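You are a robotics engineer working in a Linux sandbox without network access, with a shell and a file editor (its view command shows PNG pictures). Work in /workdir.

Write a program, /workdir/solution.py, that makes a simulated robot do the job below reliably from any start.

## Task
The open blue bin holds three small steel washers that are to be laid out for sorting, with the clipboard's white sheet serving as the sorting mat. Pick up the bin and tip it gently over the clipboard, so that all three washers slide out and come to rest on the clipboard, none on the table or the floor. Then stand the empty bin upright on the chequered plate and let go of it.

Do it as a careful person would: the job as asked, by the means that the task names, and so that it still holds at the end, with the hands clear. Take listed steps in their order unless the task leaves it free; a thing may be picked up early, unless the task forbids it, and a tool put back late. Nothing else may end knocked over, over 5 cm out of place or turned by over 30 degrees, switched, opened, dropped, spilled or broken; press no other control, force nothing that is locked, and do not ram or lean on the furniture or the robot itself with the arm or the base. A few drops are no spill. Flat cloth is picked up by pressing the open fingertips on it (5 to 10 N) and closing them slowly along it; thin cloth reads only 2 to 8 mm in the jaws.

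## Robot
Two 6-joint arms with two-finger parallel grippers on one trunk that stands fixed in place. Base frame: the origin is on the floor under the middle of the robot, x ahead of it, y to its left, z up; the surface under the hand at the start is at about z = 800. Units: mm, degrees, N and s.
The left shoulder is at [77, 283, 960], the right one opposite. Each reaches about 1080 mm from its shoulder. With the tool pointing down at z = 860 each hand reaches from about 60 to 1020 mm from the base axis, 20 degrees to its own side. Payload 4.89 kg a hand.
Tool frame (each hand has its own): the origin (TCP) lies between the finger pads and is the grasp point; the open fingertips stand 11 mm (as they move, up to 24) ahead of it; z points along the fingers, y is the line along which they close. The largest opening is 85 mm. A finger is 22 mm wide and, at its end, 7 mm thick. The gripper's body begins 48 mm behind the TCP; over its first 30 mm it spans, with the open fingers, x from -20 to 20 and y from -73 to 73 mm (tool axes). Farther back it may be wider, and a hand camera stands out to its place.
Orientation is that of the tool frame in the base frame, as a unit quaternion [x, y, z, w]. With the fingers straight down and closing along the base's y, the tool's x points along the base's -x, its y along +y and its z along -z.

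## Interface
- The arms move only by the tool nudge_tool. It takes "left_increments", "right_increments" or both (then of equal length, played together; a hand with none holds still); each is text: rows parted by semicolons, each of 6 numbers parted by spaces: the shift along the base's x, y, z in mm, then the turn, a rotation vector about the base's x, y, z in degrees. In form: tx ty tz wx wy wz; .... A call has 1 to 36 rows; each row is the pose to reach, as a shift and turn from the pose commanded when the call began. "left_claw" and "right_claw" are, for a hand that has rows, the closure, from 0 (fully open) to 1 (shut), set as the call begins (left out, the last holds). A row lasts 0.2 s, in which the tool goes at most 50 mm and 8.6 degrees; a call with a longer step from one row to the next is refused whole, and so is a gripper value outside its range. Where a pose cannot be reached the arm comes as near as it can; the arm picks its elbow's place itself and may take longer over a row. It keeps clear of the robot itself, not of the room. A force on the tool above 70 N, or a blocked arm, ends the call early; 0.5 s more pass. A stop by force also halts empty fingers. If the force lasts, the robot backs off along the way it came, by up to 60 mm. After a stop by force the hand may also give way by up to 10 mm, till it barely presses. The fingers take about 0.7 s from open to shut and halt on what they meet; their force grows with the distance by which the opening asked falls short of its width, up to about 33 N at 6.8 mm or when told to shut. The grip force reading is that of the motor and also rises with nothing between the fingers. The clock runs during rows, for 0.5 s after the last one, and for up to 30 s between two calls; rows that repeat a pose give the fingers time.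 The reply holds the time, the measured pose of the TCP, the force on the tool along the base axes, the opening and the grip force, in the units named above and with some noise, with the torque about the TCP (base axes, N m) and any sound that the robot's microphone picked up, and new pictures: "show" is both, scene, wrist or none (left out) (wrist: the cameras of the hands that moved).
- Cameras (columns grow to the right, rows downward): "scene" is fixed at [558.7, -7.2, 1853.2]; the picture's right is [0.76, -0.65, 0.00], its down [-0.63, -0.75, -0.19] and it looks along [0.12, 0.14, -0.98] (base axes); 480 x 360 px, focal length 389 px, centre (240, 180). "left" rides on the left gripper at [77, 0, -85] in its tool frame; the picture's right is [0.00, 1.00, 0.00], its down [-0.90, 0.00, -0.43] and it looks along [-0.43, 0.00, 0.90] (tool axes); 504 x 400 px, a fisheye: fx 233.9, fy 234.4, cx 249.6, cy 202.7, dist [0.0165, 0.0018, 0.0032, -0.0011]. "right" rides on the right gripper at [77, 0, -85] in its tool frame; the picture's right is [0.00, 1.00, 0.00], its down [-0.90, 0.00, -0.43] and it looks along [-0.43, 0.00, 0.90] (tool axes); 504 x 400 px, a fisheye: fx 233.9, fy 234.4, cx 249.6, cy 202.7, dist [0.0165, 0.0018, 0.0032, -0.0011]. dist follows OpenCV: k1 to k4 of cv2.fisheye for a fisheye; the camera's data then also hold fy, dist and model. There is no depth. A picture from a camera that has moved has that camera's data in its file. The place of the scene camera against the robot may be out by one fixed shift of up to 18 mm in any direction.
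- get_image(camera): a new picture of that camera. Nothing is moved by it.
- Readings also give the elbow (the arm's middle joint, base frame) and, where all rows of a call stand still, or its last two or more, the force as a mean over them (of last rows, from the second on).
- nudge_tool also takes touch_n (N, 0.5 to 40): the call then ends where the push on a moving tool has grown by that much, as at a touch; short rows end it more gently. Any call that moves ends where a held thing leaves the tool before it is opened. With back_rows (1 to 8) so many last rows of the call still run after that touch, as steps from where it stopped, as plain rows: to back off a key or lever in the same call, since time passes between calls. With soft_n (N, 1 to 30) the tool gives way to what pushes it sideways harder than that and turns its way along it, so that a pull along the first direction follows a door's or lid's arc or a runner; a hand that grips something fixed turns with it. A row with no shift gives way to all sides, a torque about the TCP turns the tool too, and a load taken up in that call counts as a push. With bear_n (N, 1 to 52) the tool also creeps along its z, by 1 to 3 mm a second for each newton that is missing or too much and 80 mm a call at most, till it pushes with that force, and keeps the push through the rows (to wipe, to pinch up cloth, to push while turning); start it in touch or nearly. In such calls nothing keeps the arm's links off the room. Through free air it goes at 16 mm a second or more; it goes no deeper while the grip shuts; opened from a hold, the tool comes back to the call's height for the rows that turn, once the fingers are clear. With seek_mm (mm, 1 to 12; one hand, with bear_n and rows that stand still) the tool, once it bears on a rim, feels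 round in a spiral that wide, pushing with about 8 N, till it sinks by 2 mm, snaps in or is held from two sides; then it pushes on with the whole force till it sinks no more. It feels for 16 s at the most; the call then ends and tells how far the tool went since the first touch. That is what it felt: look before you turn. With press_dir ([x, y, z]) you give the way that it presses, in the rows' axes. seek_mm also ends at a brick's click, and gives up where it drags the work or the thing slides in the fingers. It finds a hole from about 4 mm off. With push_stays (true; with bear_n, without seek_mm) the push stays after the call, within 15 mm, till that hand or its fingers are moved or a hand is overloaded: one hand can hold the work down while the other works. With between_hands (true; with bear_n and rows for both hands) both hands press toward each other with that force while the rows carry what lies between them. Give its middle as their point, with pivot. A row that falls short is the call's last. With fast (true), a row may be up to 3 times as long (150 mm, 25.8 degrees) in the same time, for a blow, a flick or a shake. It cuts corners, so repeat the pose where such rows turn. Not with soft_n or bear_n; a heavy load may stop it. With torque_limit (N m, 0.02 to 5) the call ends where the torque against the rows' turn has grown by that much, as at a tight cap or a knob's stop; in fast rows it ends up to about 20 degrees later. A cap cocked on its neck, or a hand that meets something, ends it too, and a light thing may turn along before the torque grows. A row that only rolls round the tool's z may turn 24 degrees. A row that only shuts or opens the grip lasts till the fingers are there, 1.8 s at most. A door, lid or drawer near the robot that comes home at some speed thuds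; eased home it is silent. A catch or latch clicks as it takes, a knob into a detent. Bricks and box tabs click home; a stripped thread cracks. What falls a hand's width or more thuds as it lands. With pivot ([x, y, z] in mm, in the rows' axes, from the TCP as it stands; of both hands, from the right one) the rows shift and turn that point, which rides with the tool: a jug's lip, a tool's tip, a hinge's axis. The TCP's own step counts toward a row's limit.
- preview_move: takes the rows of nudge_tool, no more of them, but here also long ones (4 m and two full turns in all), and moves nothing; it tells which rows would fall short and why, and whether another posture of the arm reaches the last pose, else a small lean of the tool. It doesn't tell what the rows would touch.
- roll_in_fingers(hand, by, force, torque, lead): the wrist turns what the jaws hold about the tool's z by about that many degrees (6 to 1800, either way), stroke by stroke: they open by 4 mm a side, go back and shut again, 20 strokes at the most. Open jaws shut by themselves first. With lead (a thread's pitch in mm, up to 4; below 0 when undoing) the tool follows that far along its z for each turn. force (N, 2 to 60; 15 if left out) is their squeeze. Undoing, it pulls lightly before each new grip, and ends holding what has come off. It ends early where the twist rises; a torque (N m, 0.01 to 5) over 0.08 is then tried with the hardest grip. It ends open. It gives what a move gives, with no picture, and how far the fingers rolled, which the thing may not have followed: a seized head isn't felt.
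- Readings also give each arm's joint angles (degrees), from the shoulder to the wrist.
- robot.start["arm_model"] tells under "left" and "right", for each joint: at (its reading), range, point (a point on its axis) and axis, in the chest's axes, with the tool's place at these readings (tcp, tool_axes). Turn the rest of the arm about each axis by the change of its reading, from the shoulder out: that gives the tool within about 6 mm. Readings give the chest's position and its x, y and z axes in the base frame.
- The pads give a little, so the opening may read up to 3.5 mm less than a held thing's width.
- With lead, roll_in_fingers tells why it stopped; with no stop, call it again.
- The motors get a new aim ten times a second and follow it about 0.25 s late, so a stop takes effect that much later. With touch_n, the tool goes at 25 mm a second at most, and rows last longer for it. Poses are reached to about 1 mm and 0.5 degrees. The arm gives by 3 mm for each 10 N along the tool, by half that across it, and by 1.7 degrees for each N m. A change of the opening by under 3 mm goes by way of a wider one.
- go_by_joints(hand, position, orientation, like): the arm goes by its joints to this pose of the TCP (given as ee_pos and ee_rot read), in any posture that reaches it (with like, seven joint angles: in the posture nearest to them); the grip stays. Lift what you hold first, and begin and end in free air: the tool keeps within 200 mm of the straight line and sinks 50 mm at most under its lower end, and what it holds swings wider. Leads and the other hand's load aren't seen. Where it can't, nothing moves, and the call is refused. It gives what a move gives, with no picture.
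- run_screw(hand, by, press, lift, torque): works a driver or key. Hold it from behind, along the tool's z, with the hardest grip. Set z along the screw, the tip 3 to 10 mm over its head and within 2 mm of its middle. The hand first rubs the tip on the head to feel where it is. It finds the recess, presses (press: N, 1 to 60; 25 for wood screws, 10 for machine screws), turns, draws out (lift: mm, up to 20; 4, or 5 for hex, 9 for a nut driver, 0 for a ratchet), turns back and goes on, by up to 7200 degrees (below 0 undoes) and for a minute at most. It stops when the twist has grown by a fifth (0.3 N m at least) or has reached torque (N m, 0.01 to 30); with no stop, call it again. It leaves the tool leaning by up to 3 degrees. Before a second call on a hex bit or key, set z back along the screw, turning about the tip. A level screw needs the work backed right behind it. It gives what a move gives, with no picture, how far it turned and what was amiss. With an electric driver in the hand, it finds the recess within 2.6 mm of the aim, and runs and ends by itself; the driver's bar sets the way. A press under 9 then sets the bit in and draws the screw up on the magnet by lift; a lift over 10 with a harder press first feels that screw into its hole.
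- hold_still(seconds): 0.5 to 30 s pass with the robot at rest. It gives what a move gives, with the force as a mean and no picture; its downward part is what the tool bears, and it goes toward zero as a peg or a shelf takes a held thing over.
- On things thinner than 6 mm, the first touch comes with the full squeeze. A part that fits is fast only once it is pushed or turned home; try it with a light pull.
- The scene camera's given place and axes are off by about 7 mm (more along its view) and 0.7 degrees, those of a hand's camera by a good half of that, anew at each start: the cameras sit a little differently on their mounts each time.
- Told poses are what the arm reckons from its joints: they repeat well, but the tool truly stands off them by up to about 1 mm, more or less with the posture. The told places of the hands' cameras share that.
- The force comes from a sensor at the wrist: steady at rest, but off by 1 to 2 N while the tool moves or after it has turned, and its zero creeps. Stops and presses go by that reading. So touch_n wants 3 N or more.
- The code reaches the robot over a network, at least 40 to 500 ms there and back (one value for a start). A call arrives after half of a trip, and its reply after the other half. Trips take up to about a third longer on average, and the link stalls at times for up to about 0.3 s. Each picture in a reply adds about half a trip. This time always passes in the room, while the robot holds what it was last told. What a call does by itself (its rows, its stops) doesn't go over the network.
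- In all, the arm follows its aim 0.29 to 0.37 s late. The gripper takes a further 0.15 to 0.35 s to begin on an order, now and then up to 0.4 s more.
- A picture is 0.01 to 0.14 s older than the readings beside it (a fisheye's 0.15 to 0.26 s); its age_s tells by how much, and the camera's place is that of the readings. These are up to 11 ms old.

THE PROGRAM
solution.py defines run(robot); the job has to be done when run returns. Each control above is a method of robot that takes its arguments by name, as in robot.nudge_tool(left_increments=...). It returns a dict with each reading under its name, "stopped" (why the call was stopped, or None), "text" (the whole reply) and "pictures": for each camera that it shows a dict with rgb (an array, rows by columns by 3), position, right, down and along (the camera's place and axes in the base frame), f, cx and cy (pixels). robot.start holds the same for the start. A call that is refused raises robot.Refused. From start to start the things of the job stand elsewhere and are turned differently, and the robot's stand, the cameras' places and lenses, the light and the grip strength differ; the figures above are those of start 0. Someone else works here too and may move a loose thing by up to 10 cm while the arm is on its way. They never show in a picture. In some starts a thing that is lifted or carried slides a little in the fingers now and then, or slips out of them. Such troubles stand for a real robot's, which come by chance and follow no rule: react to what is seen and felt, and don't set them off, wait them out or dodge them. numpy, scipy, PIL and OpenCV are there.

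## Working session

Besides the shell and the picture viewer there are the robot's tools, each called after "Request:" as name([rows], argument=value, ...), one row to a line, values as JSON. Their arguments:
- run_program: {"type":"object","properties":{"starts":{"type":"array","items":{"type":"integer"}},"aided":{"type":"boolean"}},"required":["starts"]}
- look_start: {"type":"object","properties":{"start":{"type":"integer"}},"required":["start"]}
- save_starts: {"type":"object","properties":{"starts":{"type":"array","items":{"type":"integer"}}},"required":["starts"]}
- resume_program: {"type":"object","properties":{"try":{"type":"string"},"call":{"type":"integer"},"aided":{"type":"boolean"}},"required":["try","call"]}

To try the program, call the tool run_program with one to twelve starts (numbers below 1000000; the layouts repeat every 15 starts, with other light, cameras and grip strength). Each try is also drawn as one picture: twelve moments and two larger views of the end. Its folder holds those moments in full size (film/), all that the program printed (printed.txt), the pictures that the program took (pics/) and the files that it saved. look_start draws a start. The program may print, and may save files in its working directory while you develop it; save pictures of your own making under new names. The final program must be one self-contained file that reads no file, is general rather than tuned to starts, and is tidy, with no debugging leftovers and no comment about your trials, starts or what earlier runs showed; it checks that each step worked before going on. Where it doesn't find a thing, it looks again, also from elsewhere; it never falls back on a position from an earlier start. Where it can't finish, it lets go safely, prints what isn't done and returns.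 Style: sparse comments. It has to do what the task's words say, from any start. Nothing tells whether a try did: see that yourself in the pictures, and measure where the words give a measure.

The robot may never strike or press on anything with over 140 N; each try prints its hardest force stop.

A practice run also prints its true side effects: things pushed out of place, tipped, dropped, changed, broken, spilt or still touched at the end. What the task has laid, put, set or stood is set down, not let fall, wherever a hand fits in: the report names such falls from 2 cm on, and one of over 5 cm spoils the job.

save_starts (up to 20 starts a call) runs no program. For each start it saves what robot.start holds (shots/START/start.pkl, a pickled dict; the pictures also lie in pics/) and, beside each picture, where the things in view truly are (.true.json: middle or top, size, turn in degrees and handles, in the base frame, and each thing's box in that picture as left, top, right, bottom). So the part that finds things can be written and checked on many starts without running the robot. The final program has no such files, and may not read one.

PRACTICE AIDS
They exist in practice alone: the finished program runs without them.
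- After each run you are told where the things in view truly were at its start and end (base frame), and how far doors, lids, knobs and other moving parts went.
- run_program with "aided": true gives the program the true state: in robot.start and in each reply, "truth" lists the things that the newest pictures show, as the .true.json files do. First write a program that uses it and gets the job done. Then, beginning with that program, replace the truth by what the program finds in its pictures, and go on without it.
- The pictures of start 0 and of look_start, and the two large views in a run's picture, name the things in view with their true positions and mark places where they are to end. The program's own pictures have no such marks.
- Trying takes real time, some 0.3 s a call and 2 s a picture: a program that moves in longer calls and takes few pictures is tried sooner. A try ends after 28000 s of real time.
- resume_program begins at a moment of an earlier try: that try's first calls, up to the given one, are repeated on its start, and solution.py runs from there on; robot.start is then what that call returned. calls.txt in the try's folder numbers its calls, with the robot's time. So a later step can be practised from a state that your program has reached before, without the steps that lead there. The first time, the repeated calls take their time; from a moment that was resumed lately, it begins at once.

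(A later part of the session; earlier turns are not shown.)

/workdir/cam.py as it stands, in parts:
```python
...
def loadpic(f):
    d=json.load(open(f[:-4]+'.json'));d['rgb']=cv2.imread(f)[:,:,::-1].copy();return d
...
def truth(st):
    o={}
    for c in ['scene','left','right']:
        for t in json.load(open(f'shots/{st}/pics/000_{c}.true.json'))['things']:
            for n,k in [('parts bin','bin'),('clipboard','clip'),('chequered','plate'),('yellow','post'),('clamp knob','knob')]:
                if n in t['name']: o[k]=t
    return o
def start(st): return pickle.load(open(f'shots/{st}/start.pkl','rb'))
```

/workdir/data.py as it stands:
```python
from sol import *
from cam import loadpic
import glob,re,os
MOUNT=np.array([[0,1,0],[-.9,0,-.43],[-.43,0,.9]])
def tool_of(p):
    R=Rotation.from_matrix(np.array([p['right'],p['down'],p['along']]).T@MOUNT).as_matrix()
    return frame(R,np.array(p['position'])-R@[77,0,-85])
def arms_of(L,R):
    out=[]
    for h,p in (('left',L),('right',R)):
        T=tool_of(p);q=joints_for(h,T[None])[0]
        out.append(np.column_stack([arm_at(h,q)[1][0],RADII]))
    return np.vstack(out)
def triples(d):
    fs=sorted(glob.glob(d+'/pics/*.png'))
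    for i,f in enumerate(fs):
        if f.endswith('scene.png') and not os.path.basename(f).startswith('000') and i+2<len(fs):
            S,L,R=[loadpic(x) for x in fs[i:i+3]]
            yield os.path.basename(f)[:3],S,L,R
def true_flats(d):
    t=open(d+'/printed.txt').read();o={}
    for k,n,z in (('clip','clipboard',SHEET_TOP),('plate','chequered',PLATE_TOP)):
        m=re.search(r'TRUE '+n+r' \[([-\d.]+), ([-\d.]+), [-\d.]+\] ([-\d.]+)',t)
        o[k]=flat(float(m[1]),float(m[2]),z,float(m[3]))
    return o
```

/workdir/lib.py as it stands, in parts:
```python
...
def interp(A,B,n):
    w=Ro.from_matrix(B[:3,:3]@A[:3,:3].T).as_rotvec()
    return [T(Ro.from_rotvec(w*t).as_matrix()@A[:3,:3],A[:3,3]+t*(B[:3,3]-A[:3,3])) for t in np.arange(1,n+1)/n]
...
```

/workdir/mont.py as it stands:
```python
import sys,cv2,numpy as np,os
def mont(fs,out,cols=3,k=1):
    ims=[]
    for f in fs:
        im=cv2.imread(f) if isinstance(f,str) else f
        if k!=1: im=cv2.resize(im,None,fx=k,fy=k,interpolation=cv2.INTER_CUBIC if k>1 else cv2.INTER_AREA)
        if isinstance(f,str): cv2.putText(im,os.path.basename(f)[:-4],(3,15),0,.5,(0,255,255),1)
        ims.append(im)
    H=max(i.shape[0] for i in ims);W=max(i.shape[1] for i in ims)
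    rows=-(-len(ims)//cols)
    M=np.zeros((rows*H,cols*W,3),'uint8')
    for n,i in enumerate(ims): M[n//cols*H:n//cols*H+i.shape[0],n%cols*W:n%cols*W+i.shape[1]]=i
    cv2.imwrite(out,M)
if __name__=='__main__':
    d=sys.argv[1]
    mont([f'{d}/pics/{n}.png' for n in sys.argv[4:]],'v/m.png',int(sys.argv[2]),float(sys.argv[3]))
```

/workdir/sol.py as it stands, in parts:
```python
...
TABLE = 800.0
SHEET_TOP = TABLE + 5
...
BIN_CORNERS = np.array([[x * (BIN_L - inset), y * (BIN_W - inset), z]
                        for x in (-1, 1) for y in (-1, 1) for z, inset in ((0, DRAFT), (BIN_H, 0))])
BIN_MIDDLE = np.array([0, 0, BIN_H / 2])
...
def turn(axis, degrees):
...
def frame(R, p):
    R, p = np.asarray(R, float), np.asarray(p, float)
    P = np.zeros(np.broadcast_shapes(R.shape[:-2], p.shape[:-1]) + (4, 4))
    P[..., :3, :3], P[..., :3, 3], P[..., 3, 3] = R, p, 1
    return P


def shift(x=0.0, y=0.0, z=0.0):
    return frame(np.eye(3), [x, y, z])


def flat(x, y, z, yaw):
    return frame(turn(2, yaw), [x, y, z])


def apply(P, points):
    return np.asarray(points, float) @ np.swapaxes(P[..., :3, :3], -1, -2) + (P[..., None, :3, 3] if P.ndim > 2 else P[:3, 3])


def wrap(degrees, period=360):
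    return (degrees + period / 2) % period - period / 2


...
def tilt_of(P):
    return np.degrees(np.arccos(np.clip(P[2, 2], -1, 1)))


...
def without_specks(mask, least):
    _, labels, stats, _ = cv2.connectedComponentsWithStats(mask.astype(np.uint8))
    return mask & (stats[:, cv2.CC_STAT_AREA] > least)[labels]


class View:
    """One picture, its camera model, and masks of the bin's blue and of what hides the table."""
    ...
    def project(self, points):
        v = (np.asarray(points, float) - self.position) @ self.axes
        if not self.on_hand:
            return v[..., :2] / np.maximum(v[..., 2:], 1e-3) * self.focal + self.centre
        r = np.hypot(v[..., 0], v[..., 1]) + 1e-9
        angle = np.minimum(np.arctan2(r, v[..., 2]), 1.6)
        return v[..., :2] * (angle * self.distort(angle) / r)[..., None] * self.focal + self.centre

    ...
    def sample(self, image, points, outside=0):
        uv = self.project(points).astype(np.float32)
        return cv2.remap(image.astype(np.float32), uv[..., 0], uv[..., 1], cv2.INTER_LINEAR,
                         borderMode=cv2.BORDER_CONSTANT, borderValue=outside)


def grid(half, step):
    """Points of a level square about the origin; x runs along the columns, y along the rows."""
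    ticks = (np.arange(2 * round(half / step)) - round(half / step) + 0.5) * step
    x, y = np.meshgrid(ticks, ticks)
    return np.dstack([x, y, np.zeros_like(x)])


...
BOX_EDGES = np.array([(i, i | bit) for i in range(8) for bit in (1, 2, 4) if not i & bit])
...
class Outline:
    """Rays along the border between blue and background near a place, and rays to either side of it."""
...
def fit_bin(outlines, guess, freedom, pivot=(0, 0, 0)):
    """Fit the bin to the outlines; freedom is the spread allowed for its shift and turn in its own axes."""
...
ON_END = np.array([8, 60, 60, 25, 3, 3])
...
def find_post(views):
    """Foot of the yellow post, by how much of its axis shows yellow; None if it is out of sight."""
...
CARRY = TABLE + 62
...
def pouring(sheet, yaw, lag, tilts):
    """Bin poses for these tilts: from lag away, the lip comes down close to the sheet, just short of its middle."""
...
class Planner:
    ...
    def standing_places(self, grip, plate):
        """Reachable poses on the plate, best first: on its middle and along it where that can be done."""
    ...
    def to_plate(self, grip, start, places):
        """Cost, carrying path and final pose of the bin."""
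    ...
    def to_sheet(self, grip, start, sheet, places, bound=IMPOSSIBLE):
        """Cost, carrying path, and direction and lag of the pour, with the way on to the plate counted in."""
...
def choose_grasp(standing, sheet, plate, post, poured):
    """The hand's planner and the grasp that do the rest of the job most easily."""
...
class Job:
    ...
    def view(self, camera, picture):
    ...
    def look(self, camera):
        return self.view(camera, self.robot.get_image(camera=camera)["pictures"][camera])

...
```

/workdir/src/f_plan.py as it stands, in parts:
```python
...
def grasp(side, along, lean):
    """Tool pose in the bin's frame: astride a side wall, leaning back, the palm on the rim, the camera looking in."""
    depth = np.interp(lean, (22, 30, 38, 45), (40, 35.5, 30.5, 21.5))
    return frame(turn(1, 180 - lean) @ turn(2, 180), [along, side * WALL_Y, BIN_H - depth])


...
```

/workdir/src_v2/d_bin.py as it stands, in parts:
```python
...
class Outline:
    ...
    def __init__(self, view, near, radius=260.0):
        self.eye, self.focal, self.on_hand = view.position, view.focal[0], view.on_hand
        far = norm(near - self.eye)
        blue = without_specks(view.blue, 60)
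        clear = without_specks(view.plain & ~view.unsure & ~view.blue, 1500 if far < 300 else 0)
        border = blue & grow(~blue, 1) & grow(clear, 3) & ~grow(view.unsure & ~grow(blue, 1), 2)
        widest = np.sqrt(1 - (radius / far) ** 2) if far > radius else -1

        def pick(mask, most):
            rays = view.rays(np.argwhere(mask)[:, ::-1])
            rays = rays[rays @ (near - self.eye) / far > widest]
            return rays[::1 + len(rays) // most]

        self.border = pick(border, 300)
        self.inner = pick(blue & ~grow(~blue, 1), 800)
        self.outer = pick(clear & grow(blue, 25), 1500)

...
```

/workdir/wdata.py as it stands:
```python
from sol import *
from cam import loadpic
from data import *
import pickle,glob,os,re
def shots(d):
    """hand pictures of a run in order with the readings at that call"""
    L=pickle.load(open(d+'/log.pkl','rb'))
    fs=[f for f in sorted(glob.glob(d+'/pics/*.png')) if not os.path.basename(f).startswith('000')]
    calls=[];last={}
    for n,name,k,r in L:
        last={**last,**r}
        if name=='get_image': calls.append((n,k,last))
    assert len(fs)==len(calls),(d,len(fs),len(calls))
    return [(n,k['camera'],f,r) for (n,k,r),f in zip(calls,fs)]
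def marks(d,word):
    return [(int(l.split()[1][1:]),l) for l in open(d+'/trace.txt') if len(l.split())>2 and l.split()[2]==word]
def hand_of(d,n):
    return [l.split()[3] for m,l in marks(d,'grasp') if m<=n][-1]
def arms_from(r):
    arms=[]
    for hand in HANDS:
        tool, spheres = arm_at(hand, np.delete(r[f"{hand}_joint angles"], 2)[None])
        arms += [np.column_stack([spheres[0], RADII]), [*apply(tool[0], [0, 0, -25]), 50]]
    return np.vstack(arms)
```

```bash
cd /workdir && python3 -c "
import pickle
L=pickle.load(open('runs/015_start27/log.pkl','rb'))
for n,name,k,r in L[:52]:
    if name=='nudge_tool':
        print(n,r['time'],r['left_ee_pos'],r['left_finger_gap'],r['left_grip_force'],r['left_contact_force'],r['left_ft_torque'],r.get('sound'))
print(list(L[0][3]))
"; python3 mont.py runs/017_start44 3 1 028_left 039_left 043_left 044_scene 046_right 049_left
```

```text
1 7.0 [585.2, 234.3, 1133.3] 85.1 0.0 [0.2, 0.2, -0.6] [-0.01, 0.02, 0.01] None
2 10.3 [681.4, 108.7, 964.8] 51.3 0.1 [-2.4, -0.5, -1.5] [0.05, -0.15, -0.05] None
4 14.7 [679.5, 109.2, 893.8] 51.3 0.1 [-0.2, 0.4, 0.7] [-0.03, 0.0, 0.02] None
6 17.2 [679.5, 109.1, 893.9] 3.2 21.7 [-0.6, 0.7, 0.1] [0.14, -0.2, 0.12] None
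8 19.1 [679.6, 109.9, 940.9] 3.2 20.2 [0.3, 0.7, 0.4] [0.15, 0.12, 0.1] None
12 21.6 [680.3, 109.3, 983.8] 3.9 22.7 [0.1, 0.6, -2.8] [-0.27, -0.05, 0.04] None
13 22.7 [679.9, 108.7, 966.8] 3.9 23.1 [0.2, 0.4, -3.1] [-0.25, -0.03, 0.03] None
14 25.6 [680.2, 109.3, 941.5] 3.2 21.8 [-0.2, -0.2, -1.4] [0.06, 0.0, -0.02] None
15 28.0 [680.3, 109.3, 941.4] 50.4 0.1 [0.0, -0.5, 0.3] [0.05, -0.04, -0.05] None
16 29.7 [680.4, 108.3, 1011.0] 50.4 0.1 [0.1, -0.2, -0.3] [0.03, 0.05, -0.03] None
20 33.2 [680.9, 109.1, 967.3] 50.4 0.0 [0.0, -0.3, 0.3] [0.02, -0.03, -0.02] None
22 37.6 [681.9, 109.8, 893.4] 50.4 0.0 [-0.6, 0.2, 1.3] [-0.02, -0.06, 0.01] None
24 40.0 [681.9, 109.8, 893.5] 3.2 21.7 [-0.2, 0.5, 0.2] [0.15, -0.17, 0.13] None
26 41.9 [681.8, 110.2, 940.6] 3.2 21.8 [-0.9, -0.3, 1.3] [0.03, -0.02, -0.09] None
30 44.3 [683.3, 109.0, 985.0] 3.9 22.8 [-0.1, -0.2, -3.6] [-0.19, 0.0, -0.03] None
31 45.5 [682.7, 108.8, 967.5] 3.9 22.9 [-0.1, 0.3, -3.8] [-0.25, -0.01, 0.03] None
32 48.5 [682.8, 108.6, 941.2] 2.8 21.7 [0.2, -0.3, -1.3] [0.03, -0.03, -0.01] None
33 50.6 [682.7, 109.5, 941.6] 51.3 0.1 [0.3, -0.4, 0.5] [0.04, -0.02, -0.04] None
34 52.3 [683.3, 107.7, 1011.0] 51.3 0.1 [0.3, -0.5, -0.1] [0.05, 0.06, -0.05] None
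38 55.5 [682.7, 109.3, 965.4] 51.3 0.2 [0.0, 0.1, 0.7] [-0.03, -0.05, 0.01] None
40 59.7 [682.7, 109.3, 893.9] 51.3 0.0 [-0.1, -0.1, 1.1] [0.01, -0.05, -0.01] None
42 62.4 [682.6, 109.3, 894.0] 3.2 21.8 [-0.1, -0.8, 0.0] [0.23, -0.04, -0.02] None
44 64.1 [683.1, 109.2, 939.9] 3.2 21.8 [-0.5, -0.7, -3.6] [-0.17, -0.07, -0.08] None
48 71.6 [549.7, -204.3, 941.0] 3.2 22.0 [4.3, 0.8, 3.5] [-0.39, 1.27, 0.22] None
52 75.7 [558.3, -196.2, 1004.4] 2.8 21.4 [3.1, 1.2, 6.2] [0.08, 0.7, 0.01] None
['stopped', 'time', 'left_ee_pos', 'left_ee_rot', 'left_contact_force', 'left_ft_torque', 'left_finger_gap', 'left_grip_force', 'left_joint angles', 'left_elbow', 'right_ee_pos', 'right_ee_rot', 'right_contact_force', 'right_ft_torque', 'right_finger_gap', 'right_grip_force', 'right_joint angles', 'right_elbow', "right joints allow a turn about the tool's z of", 'chest position', 'chest axes', 'truth']
```

View /workdir/v/m.png

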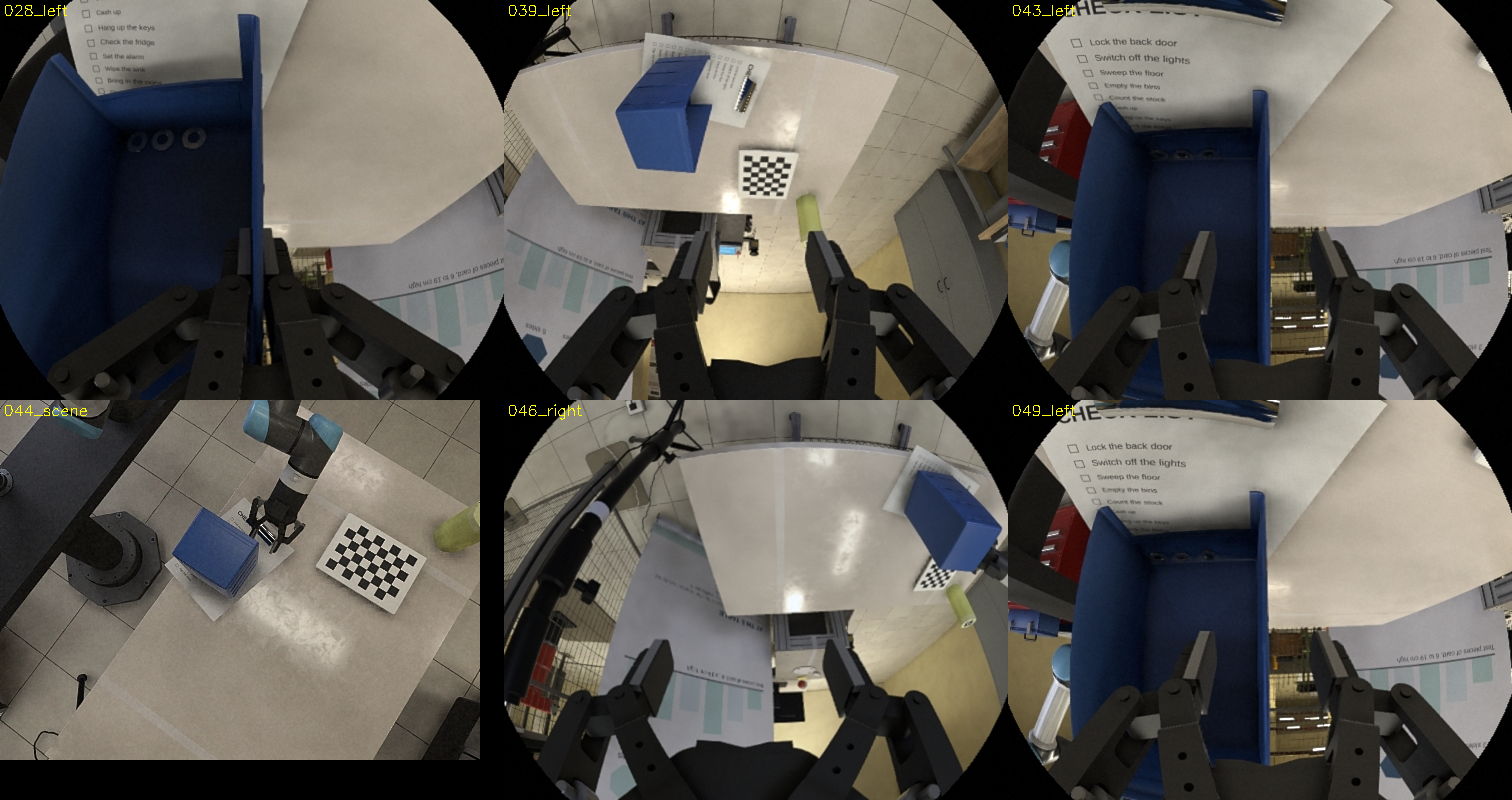

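```bash
cd /workdir && cat > t_fit.py <<'EOF'
from wdata import *
from mont import mont
def draw(view,o,poses):
    im=view.rgb[:,:,::-1].clip(0,255).astype('uint8').copy()
    m=im.copy();m[view.blue]=(255,80,0);m[view.unsure&~view.blue]=(0,0,90);m[view.plain&~view.unsure&~view.blue]=(160,160,160)
    for r in o.border:
        p=view.project(view.position+100*r);cv2.circle(m,(int(p[0]),int(p[1])),1,(0,255,0),-1)
    im=cv2.convertScaleAbs(im,alpha=1.5)
    for P,c in zip(poses,((0,255,255),(0,0,255))):
        C=apply(P,BIN_CORNERS)
        for a,b in BOX_EDGES:
            pts=view.project(np.linspace(C[a],C[b],20)).astype(np.int32);cv2.polylines(im,[pts],False,c,1)
    return [im,m]
if __name__=='__main__':
    d='runs/017_start44';S=shots(d)
    out=[]
    for n,G in ((35,flat(599,95,916.3,91.6)@frame(turn(1,87.9),[0,0,0])),):
        s=[x for x in S if x[0]==n][0]
        v=View(loadpic(s[2]),arms_from(s[3]));o=Outline(v,apply(G,BIN_MIDDLE),300)
        P,q=fit_bin([o],G,ON_END,BIN_MIDDLE);print(q,P.round(2))
        out+=draw(v,o,[G,P])
    mont(out,'v/m.png',2,1.5)
EOF
python3 t_fit.py
```

```text
0.17775368351991763 [[ -0.02  -0.91  -0.41 613.3 ]
 [  0.18  -0.41   0.9  149.51]
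 [ -0.98  -0.05   0.17 893.11]
 [  0.     0.     0.     1.  ]]
```

View /workdir/v/m.png

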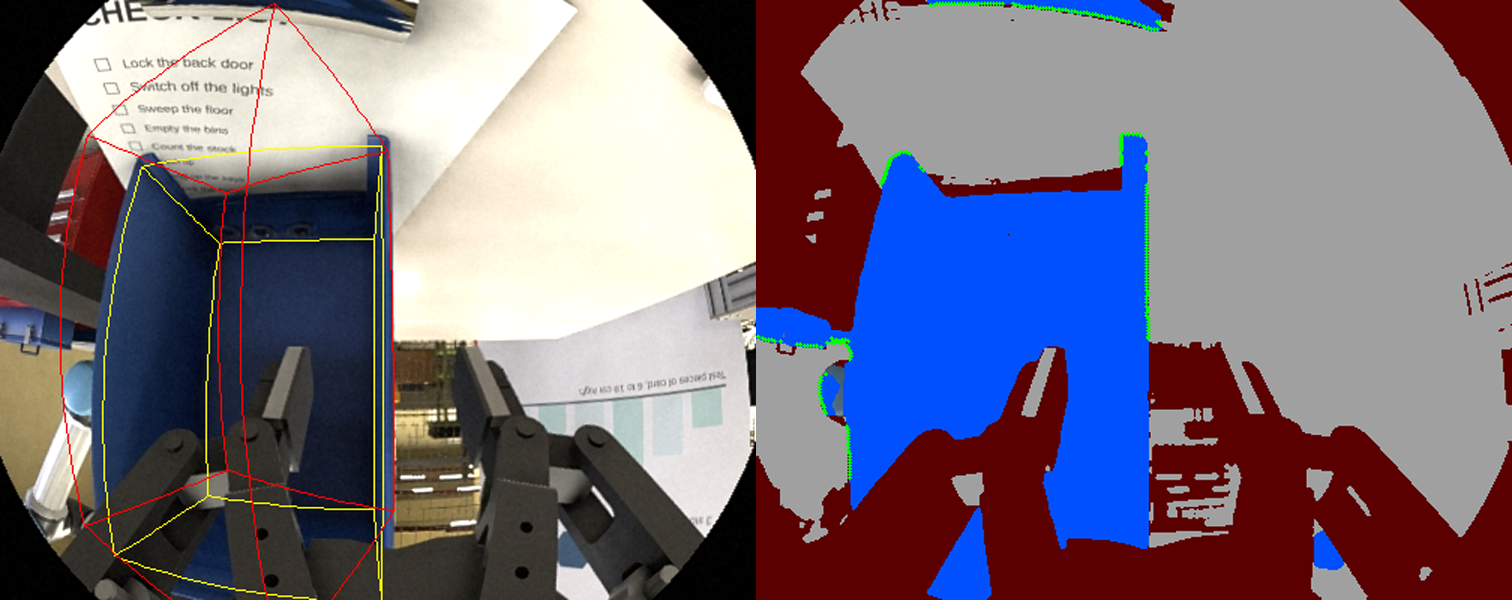

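```bash
cd /workdir && python3 - <<'EOF'
def sub(path, old, new, count=1):
    s=open(path).read()
    assert old in s,(path,old[:60])
    open(path,'w').write(s.replace(old,new,count))
sub('src/d_bin.py','blue = without_specks(view.blue, 60)','blue = without_specks(view.blue, 3000 if far < 300 else 60)')
sub('src/f_plan.py','''    depth = np.interp(lean, (22, 30, 38, 45), (40, 35.5, 30.5, 21.5))
''','''    depth = 48 * np.cos(np.radians(lean)) - 11.5 * np.sin(np.radians(lean))
''')
EOF
sh build.sh; python3 t_fit.py; sed -n 1,60p runs/017_start36/trace.txt | cut -c1-150;  sed -n 8,30p runs/017_start34/trace.txt | cut -c1-150
```

```text
0.8049956919806421 [[ -0.01  -1.     0.   598.44]
 [  0.02   0.     1.   106.35]
 [ -1.     0.01   0.02 916.91]
 [  0.     0.     0.     1.  ]]
HOOK ('plate', (-70, 60, -20))
  0.0 #0 find bin 0.99 <725 -167 y0>
  0.0 #0 find sheet 1.09 <630 148 y54>
  0.0 #0 find plate 0.94 <982 112 y20>
  0.0 #0 grasp left <-15 72 93.9 y-180.0 t142.0 r0.0> <725 -167 y0> <630 148 y54> <982 112 y20> [1060.0, 450.0]
  0.0 #0 travel right 0.00
           TRUE parts bin [730.0, -170.0, 862.0] 90.0 0
           TRUE clipboard [630.0, 143.0, 809.0] 54.0 0
           TRUE chequered [988.0, 108.0, 810.0] 20.0 0
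  7.5 #1 travel left 0.14
 15.9 #4 refit 0.97 <732 -171 798.5 y-0.2 t0.6 r-0.6>
 21.4 #6 down True 2.42 894.00
 21.4 #7 refit 0.91 <732 -171 798.4 y-0.3 t0.5 r-0.5>
 24.5 #9 closed 0.98 <732 -172 798.4 y-1.2 t1.1 r-0.9> <-17 72 96.7 y-178.9 t141.6 r-0.1> 3.20
           TRUE parts bin [718.0, -153.0, 890.0] 81.0 21
           TRUE parts bin [722.0, -173.0, 862.0] 88.0 0
 28.4 #11 travel left 0.18
 36.6 #13 regrasp
 36.6 #16 track sheet 1.24 1.24 <630 144 y54>
 36.6 #16 track plate 1.29 1.29 <978 112 y20>
 36.6 #16 find bin 0.99 <714 -166 801.5 y-1.4 t0.4 r0.4>
 36.6 #16 grasp left <-15 72 93.9 y-180.0 t142.0 r0.0> <714 -166 801.5 y-1.4 t0.4 r0.4> <630 144 y54> <978 112 y20> [1060.0, 450.0]
 36.6 #16 travel left 0.14
 48.4 #19 refit 0.99 <724 -171 802.5 y-1.1 t1.6 r1.5>
 54.1 #21 down True -3.92 894.20
 54.1 #22 refit 0.92 <724 -174 801.3 y-1.8 t0.2 r-0.2>
 57.0 #24 closed 0.96 <724 -174 802.0 y-2.1 t0.5 r-0.2> <-18 72 94.0 y-179.0 t141.0 r-0.5> 3.20
           TRUE parts bin [723.0, -173.0, 918.0] 89.0 4
 59.5 #28 hold 0.92 <726 -170 856.9 y-2.1 t2.4 r2.4> <-20 72 94.8 y-178.9 t140.9 r0.8>
 59.5 #28 track sheet 0.73 0.73 <634 140 y55>
 59.5 #28 to sheet 2.13 (87.92 [-0.0, 0.0, -0.0])
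           TRUE parts bin [646.0, 98.0, 917.0] 179.0 2
 65.8 #32 hold 0.80 <647 104 856.5 y87.5 t0.1 r0.0> <-23 72 99.8 y-178.7 t141.3 r0.4>
 65.8 #32 track sheet 0.31 0.31 <634 148 y54>
           TRUE parts bin [644.0, 85.0, 968.0] 178.0 39
 71.3 #36 hold 0.73 <644 51 919.7 y88.3 t39.8 r0.1> <-21 73 98.7 y-179.2 t141.1 r0.7>
 71.3 #36 track sheet 0.58 0.58 <634 148 y55>
           TRUE parts bin [643.0, 79.0, 967.0] 177.0 75
 76.1 #40 hold 0.74 <642 23 949.8 y88.0 t76.1 r0.5> <-20 73 97.9 y-179.6 t140.9 r0.8>
 76.1 #40 track sheet 0.47 0.47 <630 148 y54>
           TRUE parts bin [642.0, 159.0, 950.0] 177.0 116
 84.3 #42 hold 0.78 <641 106 974.9 y88.3 t117.1 r-0.3> <-20 73 98.0 y-179.0 t143.2 r0.4>
           TRUE parts bin [639.0, 78.0, 977.0] 177.0 75
 87.5 #44 hold 0.77 <638 21 959.2 y88.1 t75.8 r0.0> <-21 73 98.5 y-179.4 t143.5 r0.5>
 87.5 #44 washers 3 117.08
           TRUE parts bin [640.0, 108.0, 919.0] 179.0 4
 91.6 #48 hold 0.82 <641 117 857.9 y87.7 t2.7 r0.3> <-24 73 103.4 y-179.0 t146.1 r0.6>
 91.6 #48 track plate 1.01 1.01 <990 112 y20>
 91.6 #48 to plate 3.26 <920 172 y15>
           TRUE parts bin [914.0, 172.0, 923.0] 106.0 2
 96.9 #52 hold 0.94 <916 175 862.4 y16.6 t2.6 r2.3> <-17 74 100.5 y179.3 t146.8 r2.4>
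 96.9 #52 track plate -0.04 0.43 <988 116 y20>
 96.9 #52 to plate 0.09 <988 116 y20>
           TRUE parts bin [986.0, 116.0, 923.0] 110.0 1
100.1 #56 hold 0.94 <989 115 861.8 y21.0 t1.0 r0.2> <-15 76 100.2 y178.5 t148.1 r3.0>
100.1 #56 track plate 0.09 0.09 <988 116 y20>
           TRUE parts bin [987.0, 116.0, 886.0] 110.0 2
104.9 #57 stopped stopped in row 12 (left hand): the force on the tool changed by as much as was asked; the commanded 
104.9 #57 lowered True <989 115 824.9 y20.9 t0.4 r-0.2>
           TRUE parts bin [987.0, 117.0, 882.0] 109.0 0
           TRUE clipboard [629.0, 187.0, 809.0] -126.0 0
           TRUE chequered [1093.0, 244.0, 810.0] 141.0 0
  8.0 #1 travel left 0.14
 14.6 #3 refit 1.00 <835 -144 802.3 y0.3 t1.0 r0.4>
 14.6 #3 regrasp
 14.6 #6 track sheet 1.05 1.05 <630 188 y-126>
 14.6 #6 track plate 0.90 0.91 <1102 244 y142>
 14.6 #6 grasp left <-40 -72 93.9 y-180.0 t142.0 r0.0> <835 -144 802.3 y0.3 t1.0 r0.4> <630 188 y-126> <1102 244 y142> [1180.0, 510.0]
 14.6 #6 travel left 0.26
 22.3 #8 refit 1.00 <836 -144 800.2 y0.2 t0.8 r0.5>
 27.9 #9 down True 0.25 894.20
 27.9 #10 refit 0.99 <835 -145 801.9 y0.5 t1.4 r0.7>
           TRUE parts bin [827.0, -145.0, 863.0] 90.0 0
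 31.4 #12 closed 1.00 <835 -149 800.4 y0.5 t0.5 r0.5> <-40 -67 94.5 y179.6 t142.4 r-0.1> 3.20
           TRUE parts bin [829.0, -146.0, 921.0] 90.0 2
 34.7 #16 hold 1.00 <836 -149 859.2 y-0.2 t2.0 r-2.0> <-39 -72 93.6 y-179.8 t142.2 r-1.7>
 34.7 #16 track sheet 0.85 0.85 <626 192 y-126>
 34.7 #16 to sheet 4.63 (134.83 [-74.2, 29.9, -0.0])
           TRUE parts bin [565.0, 204.0, 923.0] -135.0 1
           TRUE parts bin [565.0, 205.0, 925.0] -135.0 1
 44.7 #20 hold 1.00 <563 208 862.7 y134.8 t0.5 r0.5> <-37 -71 93.8 y-180.0 t142.5 r-0.4>
 44.7 #20 track sheet 0.45 0.45 <622 192 y-126>
           TRUE parts bin [608.0, 178.0, 969.0] -135.0 39
```

View /workdir/v/m.png

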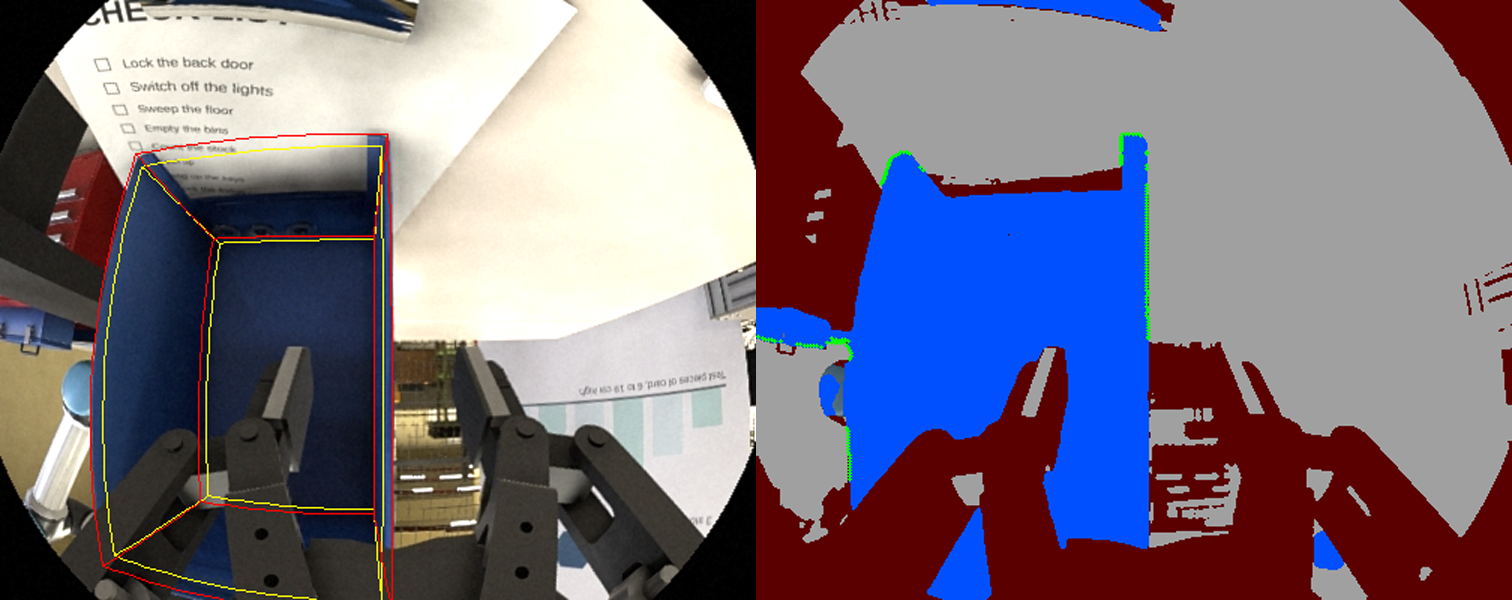

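```bash
cd /workdir && python3 -c "
import pickle
L=pickle.load(open('runs/017_start36/log.pkl','rb'))
for n,name,k,r in L[:14]:
    if name=='nudge_tool':
        print(n,r['time'],r['left_ee_pos'],r['left_finger_gap'],r['left_grip_force'],r['left_contact_force'],r['left_ft_torque'],r['stopped'],[ (t['centre'],t['tilt']) for t in r['truth'] if 'bin' in t['name']], [k for k in r if 'left' not in k and 'right' not in k])
"; cut -c1-150 runs/017_start32/trace.txt | sed -n '20,75p'; cut -c1-150 runs/017_start38/trace.txt | sed -n '30,75p'
```

```text
1 7.5 [592.4, 238.3, 1110.1] 85.3 0.1 [-0.3, 0.6, -0.3] [-0.08, -0.04, 0.0] None [([730.0, -170.0, 862.0], 0)] ['stopped', 'time', 'chest position', 'chest axes', 'truth']
2 14.7 [713.7, -72.2, 973.4] 51.3 0.1 [0.3, -0.2, 2.9] [0.21, 0.4, -0.12] None [([730.0, -170.0, 862.0], 0)] ['stopped', 'time', 'chest position', 'chest axes', 'truth']
3 15.9 [710.4, -95.0, 963.7] 51.3 0.1 [0.4, -0.7, 2.7] [0.28, 0.4, -0.06] None [([730.0, -170.0, 862.0], 0)] ['stopped', 'time', 'chest position', 'chest axes', 'truth']
5 17.4 [716.6, -97.2, 961.8] 51.3 0.2 [0.0, -0.5, 2.1] [0.26, 0.29, -0.08] None [([730.0, -170.0, 862.0], 0)] ['stopped', 'time', 'chest position', 'chest axes', 'truth']
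6 21.4 [717.5, -98.0, 894.0] 51.3 0.1 [0.7, -0.5, 1.1] [0.05, 0.14, 0.03] stopped in row 16 (left hand): the force on the tool changed by as much as was asked; the commanded pose now lies on the row's line, as far along as the tool got [([730.0, -170.0, 862.0], 0)] ['stopped', 'time', 'chest position', 'chest axes', 'truth']
8 24.5 [717.4, -98.1, 894.2] 3.2 27.9 [0.7, -0.1, 0.9] [-0.16, -0.23, 0.03] None [([730.0, -171.0, 863.0], 0)] ['stopped', 'time', 'chest position', 'chest axes', 'truth']
10 26.8 [717.0, -98.0, 955.7] 16.8 2.4 [0.1, -0.4, -2.9] [0.15, 0.04, -0.01] None [([718.0, -153.0, 890.0], 21)] ['stopped', 'time', 'chest position', 'chest axes', 'truth']
11 28.4 [718.0, -98.5, 992.4] 0.0 18.4 [0.7, -0.6, 0.1] [0.08, 0.07, 0.05] stopped in row 5 (left hand): the held thing left the tool; the commanded pose is now the measured one [([722.0, -173.0, 862.0], 0)] ['stopped', 'time', 'chest position', 'chest axes', 'truth']
12 35.2 [476.9, 303.2, 1325.3] 0.0 18.7 [0.2, 0.2, -1.6] [-0.22, -0.19, 0.06] None [([722.0, -173.0, 862.0], 0)] ['stopped', 'time', 'chest position', 'chest axes', 'truth']
13 36.6 [433.9, 318.5, 1302.8] 0.0 18.2 [-0.3, 1.1, -1.3] [-0.35, -0.23, 0.01] None [([722.0, -173.0, 862.0], 0)] ['stopped', 'time', 'chest position', 'chest axes', 'truth']
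 31.5 #16 hold 0.93 <606 159 863.2 y75.5 t1.5 r1.5> <-40 72 99.6 y179.5 t135.0 r3.4>
 31.5 #16 track sheet 0.08 0.08 <618 204 y-3>
           TRUE parts bin [608.0, 150.0, 965.0] 166.0 39
DROP NOW
           TRUE parts bin [592.0, 107.0, 867.0] 164.0 0
 41.2 #20 travel left 0.00
 46.1 #21 regrasp
 46.1 #24 track sheet 0.32 0.32 <630 208 y-4>
 46.1 #24 track plate 1.21 1.21 <1130 288 y80>
 46.1 #24 find bin 0.88 <595 110 805.1 y73.8 t1.3 r1.3>
 46.1 #24 grasp left <-40 72 102.9 y-180.0 t135.0 r0.0> <595 110 805.1 y73.8 t1.3 r1.3> <630 208 y-4> <1130 288 y80> [1106.9, 571.9]
 46.1 #24 travel left 0.05
 55.5 #26 refit 1.00 <587 103 801.7 y73.8 t0.7 r0.6>
 60.6 #28 down True -2.43 903.20
 60.6 #29 refit 0.90 <589 103 800.7 y73.9 t0.3 r-0.0>
           TRUE parts bin [590.0, 107.0, 868.0] 164.0 0
 63.2 #31 closed 1.00 <587 104 800.5 y73.7 t0.5 r-0.0> <-42 70 102.9 y-179.5 t135.3 r0.3> 3.20
           TRUE parts bin [588.0, 109.0, 925.0] 165.0 3
 65.2 #35 hold 0.96 <585 106 858.3 y73.9 t2.1 r2.1> <-42 72 103.1 y-179.7 t135.6 r1.1>
 65.2 #35 track sheet 0.15 0.16 <630 208 y-4>
 65.2 #35 to sheet 4.18 (73.87 [-0.0, 0.0, -0.0])
           TRUE parts bin [621.0, 168.0, 929.0] 165.0 1
 67.6 #39 hold 0.96 <620 163 862.0 y73.9 t0.3 r0.1> <-42 72 103.1 y-179.7 t135.3 r1.4>
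 67.6 #39 track sheet 0.10 0.10 <630 208 y-4>
           TRUE parts bin [618.0, 153.0, 968.0] 164.0 39
 72.1 #43 hold 0.83 <605 108 917.9 y74.2 t39.7 r-0.1> <-42 72 103.4 y-179.8 t135.1 r1.4>
 72.1 #43 track sheet 0.40 0.40 <626 196 y-3>
           TRUE parts bin [611.0, 132.0, 962.0] 164.0 75
 76.6 #47 hold 0.77 <592 68 947.6 y73.7 t76.5 r-0.1> <-44 72 103.4 y-179.7 t134.5 r1.1>
 76.6 #47 track sheet 0.24 0.24 <626 196 y-3>
           TRUE parts bin [634.0, 206.0, 943.0] 164.0 118
 84.0 #49 hold 0.73 <618 151 977.4 y74.0 t119.2 r0.3> <-43 72 102.1 y180.0 t134.8 r1.2>
           TRUE parts bin [611.0, 132.0, 974.0] 164.0 75
 86.7 #51 hold 0.77 <592 68 959.6 y73.8 t75.9 r-0.4> <-44 71 103.3 y-179.6 t134.8 r1.2>
 86.7 #51 washers 2 119.21
           TRUE parts bin [637.0, 215.0, 941.0] 163.0 124
 94.4 #53 hold 0.76 <621 164 981.3 y73.6 t124.8 r0.3> <-42 72 101.4 y-179.9 t134.9 r1.5>
           TRUE parts bin [612.0, 131.0, 975.0] 164.0 75
 97.2 #55 hold 0.77 <593 68 960.4 y73.8 t76.4 r-0.6> <-44 71 102.9 y-179.5 t135.0 r1.2>
 97.2 #55 washers 3 124.80
           TRUE parts bin [618.0, 154.0, 928.0] 165.0 1
100.4 #59 hold 0.97 <616 150 861.3 y74.2 t0.6 r0.3> <-42 72 103.1 y-179.6 t135.3 r1.4>
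100.4 #59 track plate 1.08 1.10 <1118 280 y80>
100.4 #59 to plate 3.79 <1118 280 y35>
           TRUE parts bin [1120.0, 284.0, 928.0] 126.0 1
106.3 #63 hold 0.96 <1118 280 862.6 y35.4 t0.6 r-0.1> <-41 74 101.7 y180.0 t135.5 r1.1>
106.3 #63 track plate 0.15 0.15 <1118 280 y80>
           TRUE parts bin [1121.0, 283.0, 883.0] 126.0 0
110.8 #64 stopped stopped in row 15 (left hand): the force on the tool changed by as much as was asked; the commanded 
110.8 #64 lowered True <1118 278 817.0 y35.4 t0.5 r-0.4>
114.6 #67 refit 1.00 <1117 278 815.9 y35.3 t0.7 r-0.7>
114.6 #67 travel left 0.00
122.0 #71 track plate 0.08 0.08 <1118 280 y80>
122.0 #71 last fit 1.00 11.97
122.0 #71 result 3 [1.8, 0.2, 4.1] <1117 278 815.9 y35.3 t0.7 r-0.7>
           TRUE parts bin [591.0, 120.0, 955.0] -152.0 118
 60.1 #28 hold 0.98 <623 66 976.9 y119.9 t118.6 r-0.0> <-48 73 103.6 y-179.1 t133.4 r0.1>
           TRUE parts bin [634.0, 44.0, 988.0] -151.0 75
 63.2 #30 hold 0.98 <666 -9 960.4 y119.9 t76.1 r-0.0> <-49 73 104.5 y-179.1 t133.4 r-0.0>
 63.2 #30 washers 3 118.63
           TRUE parts bin [626.0, 58.0, 926.0] -149.0 2
 66.5 #34 hold 0.92 <621 65 861.6 y119.6 t1.2 r0.7> <-50 71 102.3 y-178.5 t133.0 r0.5>
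 66.5 #34 track plate 0.97 0.97 <1014 36 y82>
 66.5 #34 to plate 0.29 <1014 36 y82>
           TRUE parts bin [892.0, 36.0, 928.0] -175.0 2
DROP NOW
           TRUE parts bin [894.0, 38.0, 877.0] -170.0 8
           TRUE chequered [1030.0, 34.0, 810.0] -98.0 0
 76.2 #38 travel right 0.00
 81.2 #39 regrasp
 81.2 #42 track sheet 1.03 1.03 <602 104 y17>
 81.2 #42 track plate 0.30 0.30 <1026 36 y82>
 81.2 #42 find bin 1.00 <898 35 806.9 y100.6 t7.5 r-6.8>
 81.2 #42 grasp right <-40 72 102.9 y-180.0 t135.0 r0.0> <898 35 806.9 y100.6 t7.5 r-6.8> <602 104 y17> <1026 36 y82> [1045.0, 367.5]
 81.2 #42 travel right 0.00
 89.0 #44 refit 1.00 <901 43 810.7 y101.5 t5.8 r-5.5>
           TRUE parts bin [897.0, 39.0, 877.0] -170.0 9
           TRUE chequered [1032.0, 37.0, 810.0] -97.0 0
 94.4 #46 down True -3.51 904.20
 94.4 #47 refit 0.92 <909 47 811.0 y100.3 t8.8 r-8.5>
           TRUE parts bin [897.0, 43.0, 875.0] -169.0 6
           TRUE chequered [1032.0, 38.0, 816.0] -97.0 6
 96.9 #49 closed 0.92 <905 51 809.3 y100.0 t7.4 r-7.0> <-51 72 103.9 y-178.7 t133.7 r-0.6> 85.30
           TRUE parts bin [895.0, 44.0, 923.0] -168.0 3
           TRUE chequered [1033.0, 38.0, 810.0] -97.0 0
 99.0 #53 hold 0.88 <892 52 858.8 y100.8 t2.2 r2.1> <-51 72 101.4 y-179.1 t133.8 r0.6>
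 99.0 #53 track plate 0.18 0.18 <1026 36 y82>
 99.0 #53 to plate 0.62 <1026 36 y82>
           TRUE parts bin [1023.0, 27.0, 927.0] 173.0 2
102.0 #57 hold 0.92 <1026 38 862.1 y81.2 t1.1 r-0.9> <-55 70 102.5 y-178.3 t132.8 r-0.1>
102.0 #57 track plate 0.12 0.12 <1026 36 y82>
           TRUE parts bin [1025.0, 26.0, 885.0] 173.0 1
106.4 #58 stopped stopped in row 14 (right hand): the force on the tool changed by as much as was asked; the commanded
106.4 #58 lowered True <1027 37 819.1 y81.2 t0.7 r-0.7>
           TRUE parts bin [1024.0, 26.0, 882.0] 173.0 0
110.8 #61 refit 0.99 <1028 34 818.1 y82.9 t1.3 r-1.1>
110.8 #61 travel right 0.00
116.5 #65 track plate 0.02 0.02 <1026 36 y82>
116.5 #65 last fit 1.00 16.00
116.5 #65 result 3 [1.8, 2.0, 1.9] <1028 34 818.1 y82.9 t1.3 r-1.1>
```

```bash
cd /workdir && cat > t_top.py <<'EOF'
from sol import *
from cam import start,truth
from mont import mont
import sys
ims=[]
for st in range(15):
    s=start(st);t=truth(st)
    A=np.array([[0,0,0,1.]])
    V=[View(s['pictures'][c],A) for c in ['scene','left','right']]
    post=find_post(V)
    B=flat(*t['bin']['centre'][:2],800,t['bin']['yaw']-90);S=flat(*t['clip']['centre'][:2],SHEET_TOP,t['clip']['yaw']);Pl=flat(*t['plate']['centre'][:2],820,t['plate']['yaw'])
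    pl,G=choose_grasp(B,S,Pl,post,False)
    places=pl.standing_places(G,Pl)
    c,bins,(yaw,lag)=pl.to_sheet(G,shift(z=CARRY-TABLE)@B,S,places)
    c2,b2,pose=pl.to_plate(G,bins[-1],places)
    K=3.2;cx,cy=720,40
    P=grid(150*K,K)+[cx,cy,800]
    im=np.dstack([V[0].sample(V[0].rgb[...,i],P) for i in (2,1,0)]).astype('uint8').copy()
    px=lambda p:(np.asarray(p)[...,:2]-[cx,cy])/K+150
    for path,col in ((bins,(0,255,0)),(b2,(255,0,255))): cv2.polylines(im,[px(path[:,:2,3]).astype(np.int32)],False,col,1)
    for tl,col in ((45,(0,0,255)),(76,(0,160,255))):
        Q=pouring(S,yaw,lag,[tl])[0];e=apply(Q,[112,0,0]);d=turn(2,yaw)[:,0]
        F=flat(*(e-112*d)[:2],800,yaw) if tl==45 else flat(*(e+62*d)[:2],800,yaw)
        hl=112 if tl==45 else 62
        cv2.polylines(im,[px(apply(F,[[hl,71,0],[hl,-71,0],[-hl,-71,0],[-hl,71,0]])).astype(np.int32)],True,col,1)
        cv2.circle(im,tuple(px(F[:2,3]).astype(int).tolist()),2,col,-1)
    im=np.ascontiguousarray(im[::-1]);cv2.putText(im,'%d y%.0f %s l%.0f'%(st,wrap(yaw),G[:2,3].round(),180-tilt_of(G)),(3,12),0,.4,(0,255,255),1);ims.append(im)
mont(ims,'v/m.png',5)
EOF
python3 t_top.py; python3 - <<'EOF'
from wdata import *
from mont import mont
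S=shots('runs/017_start32')
mont([s[2] for s in S if s[0] in (49,51,55)],'v/m2.png',3)
EOF
```

```text
(no output)
```

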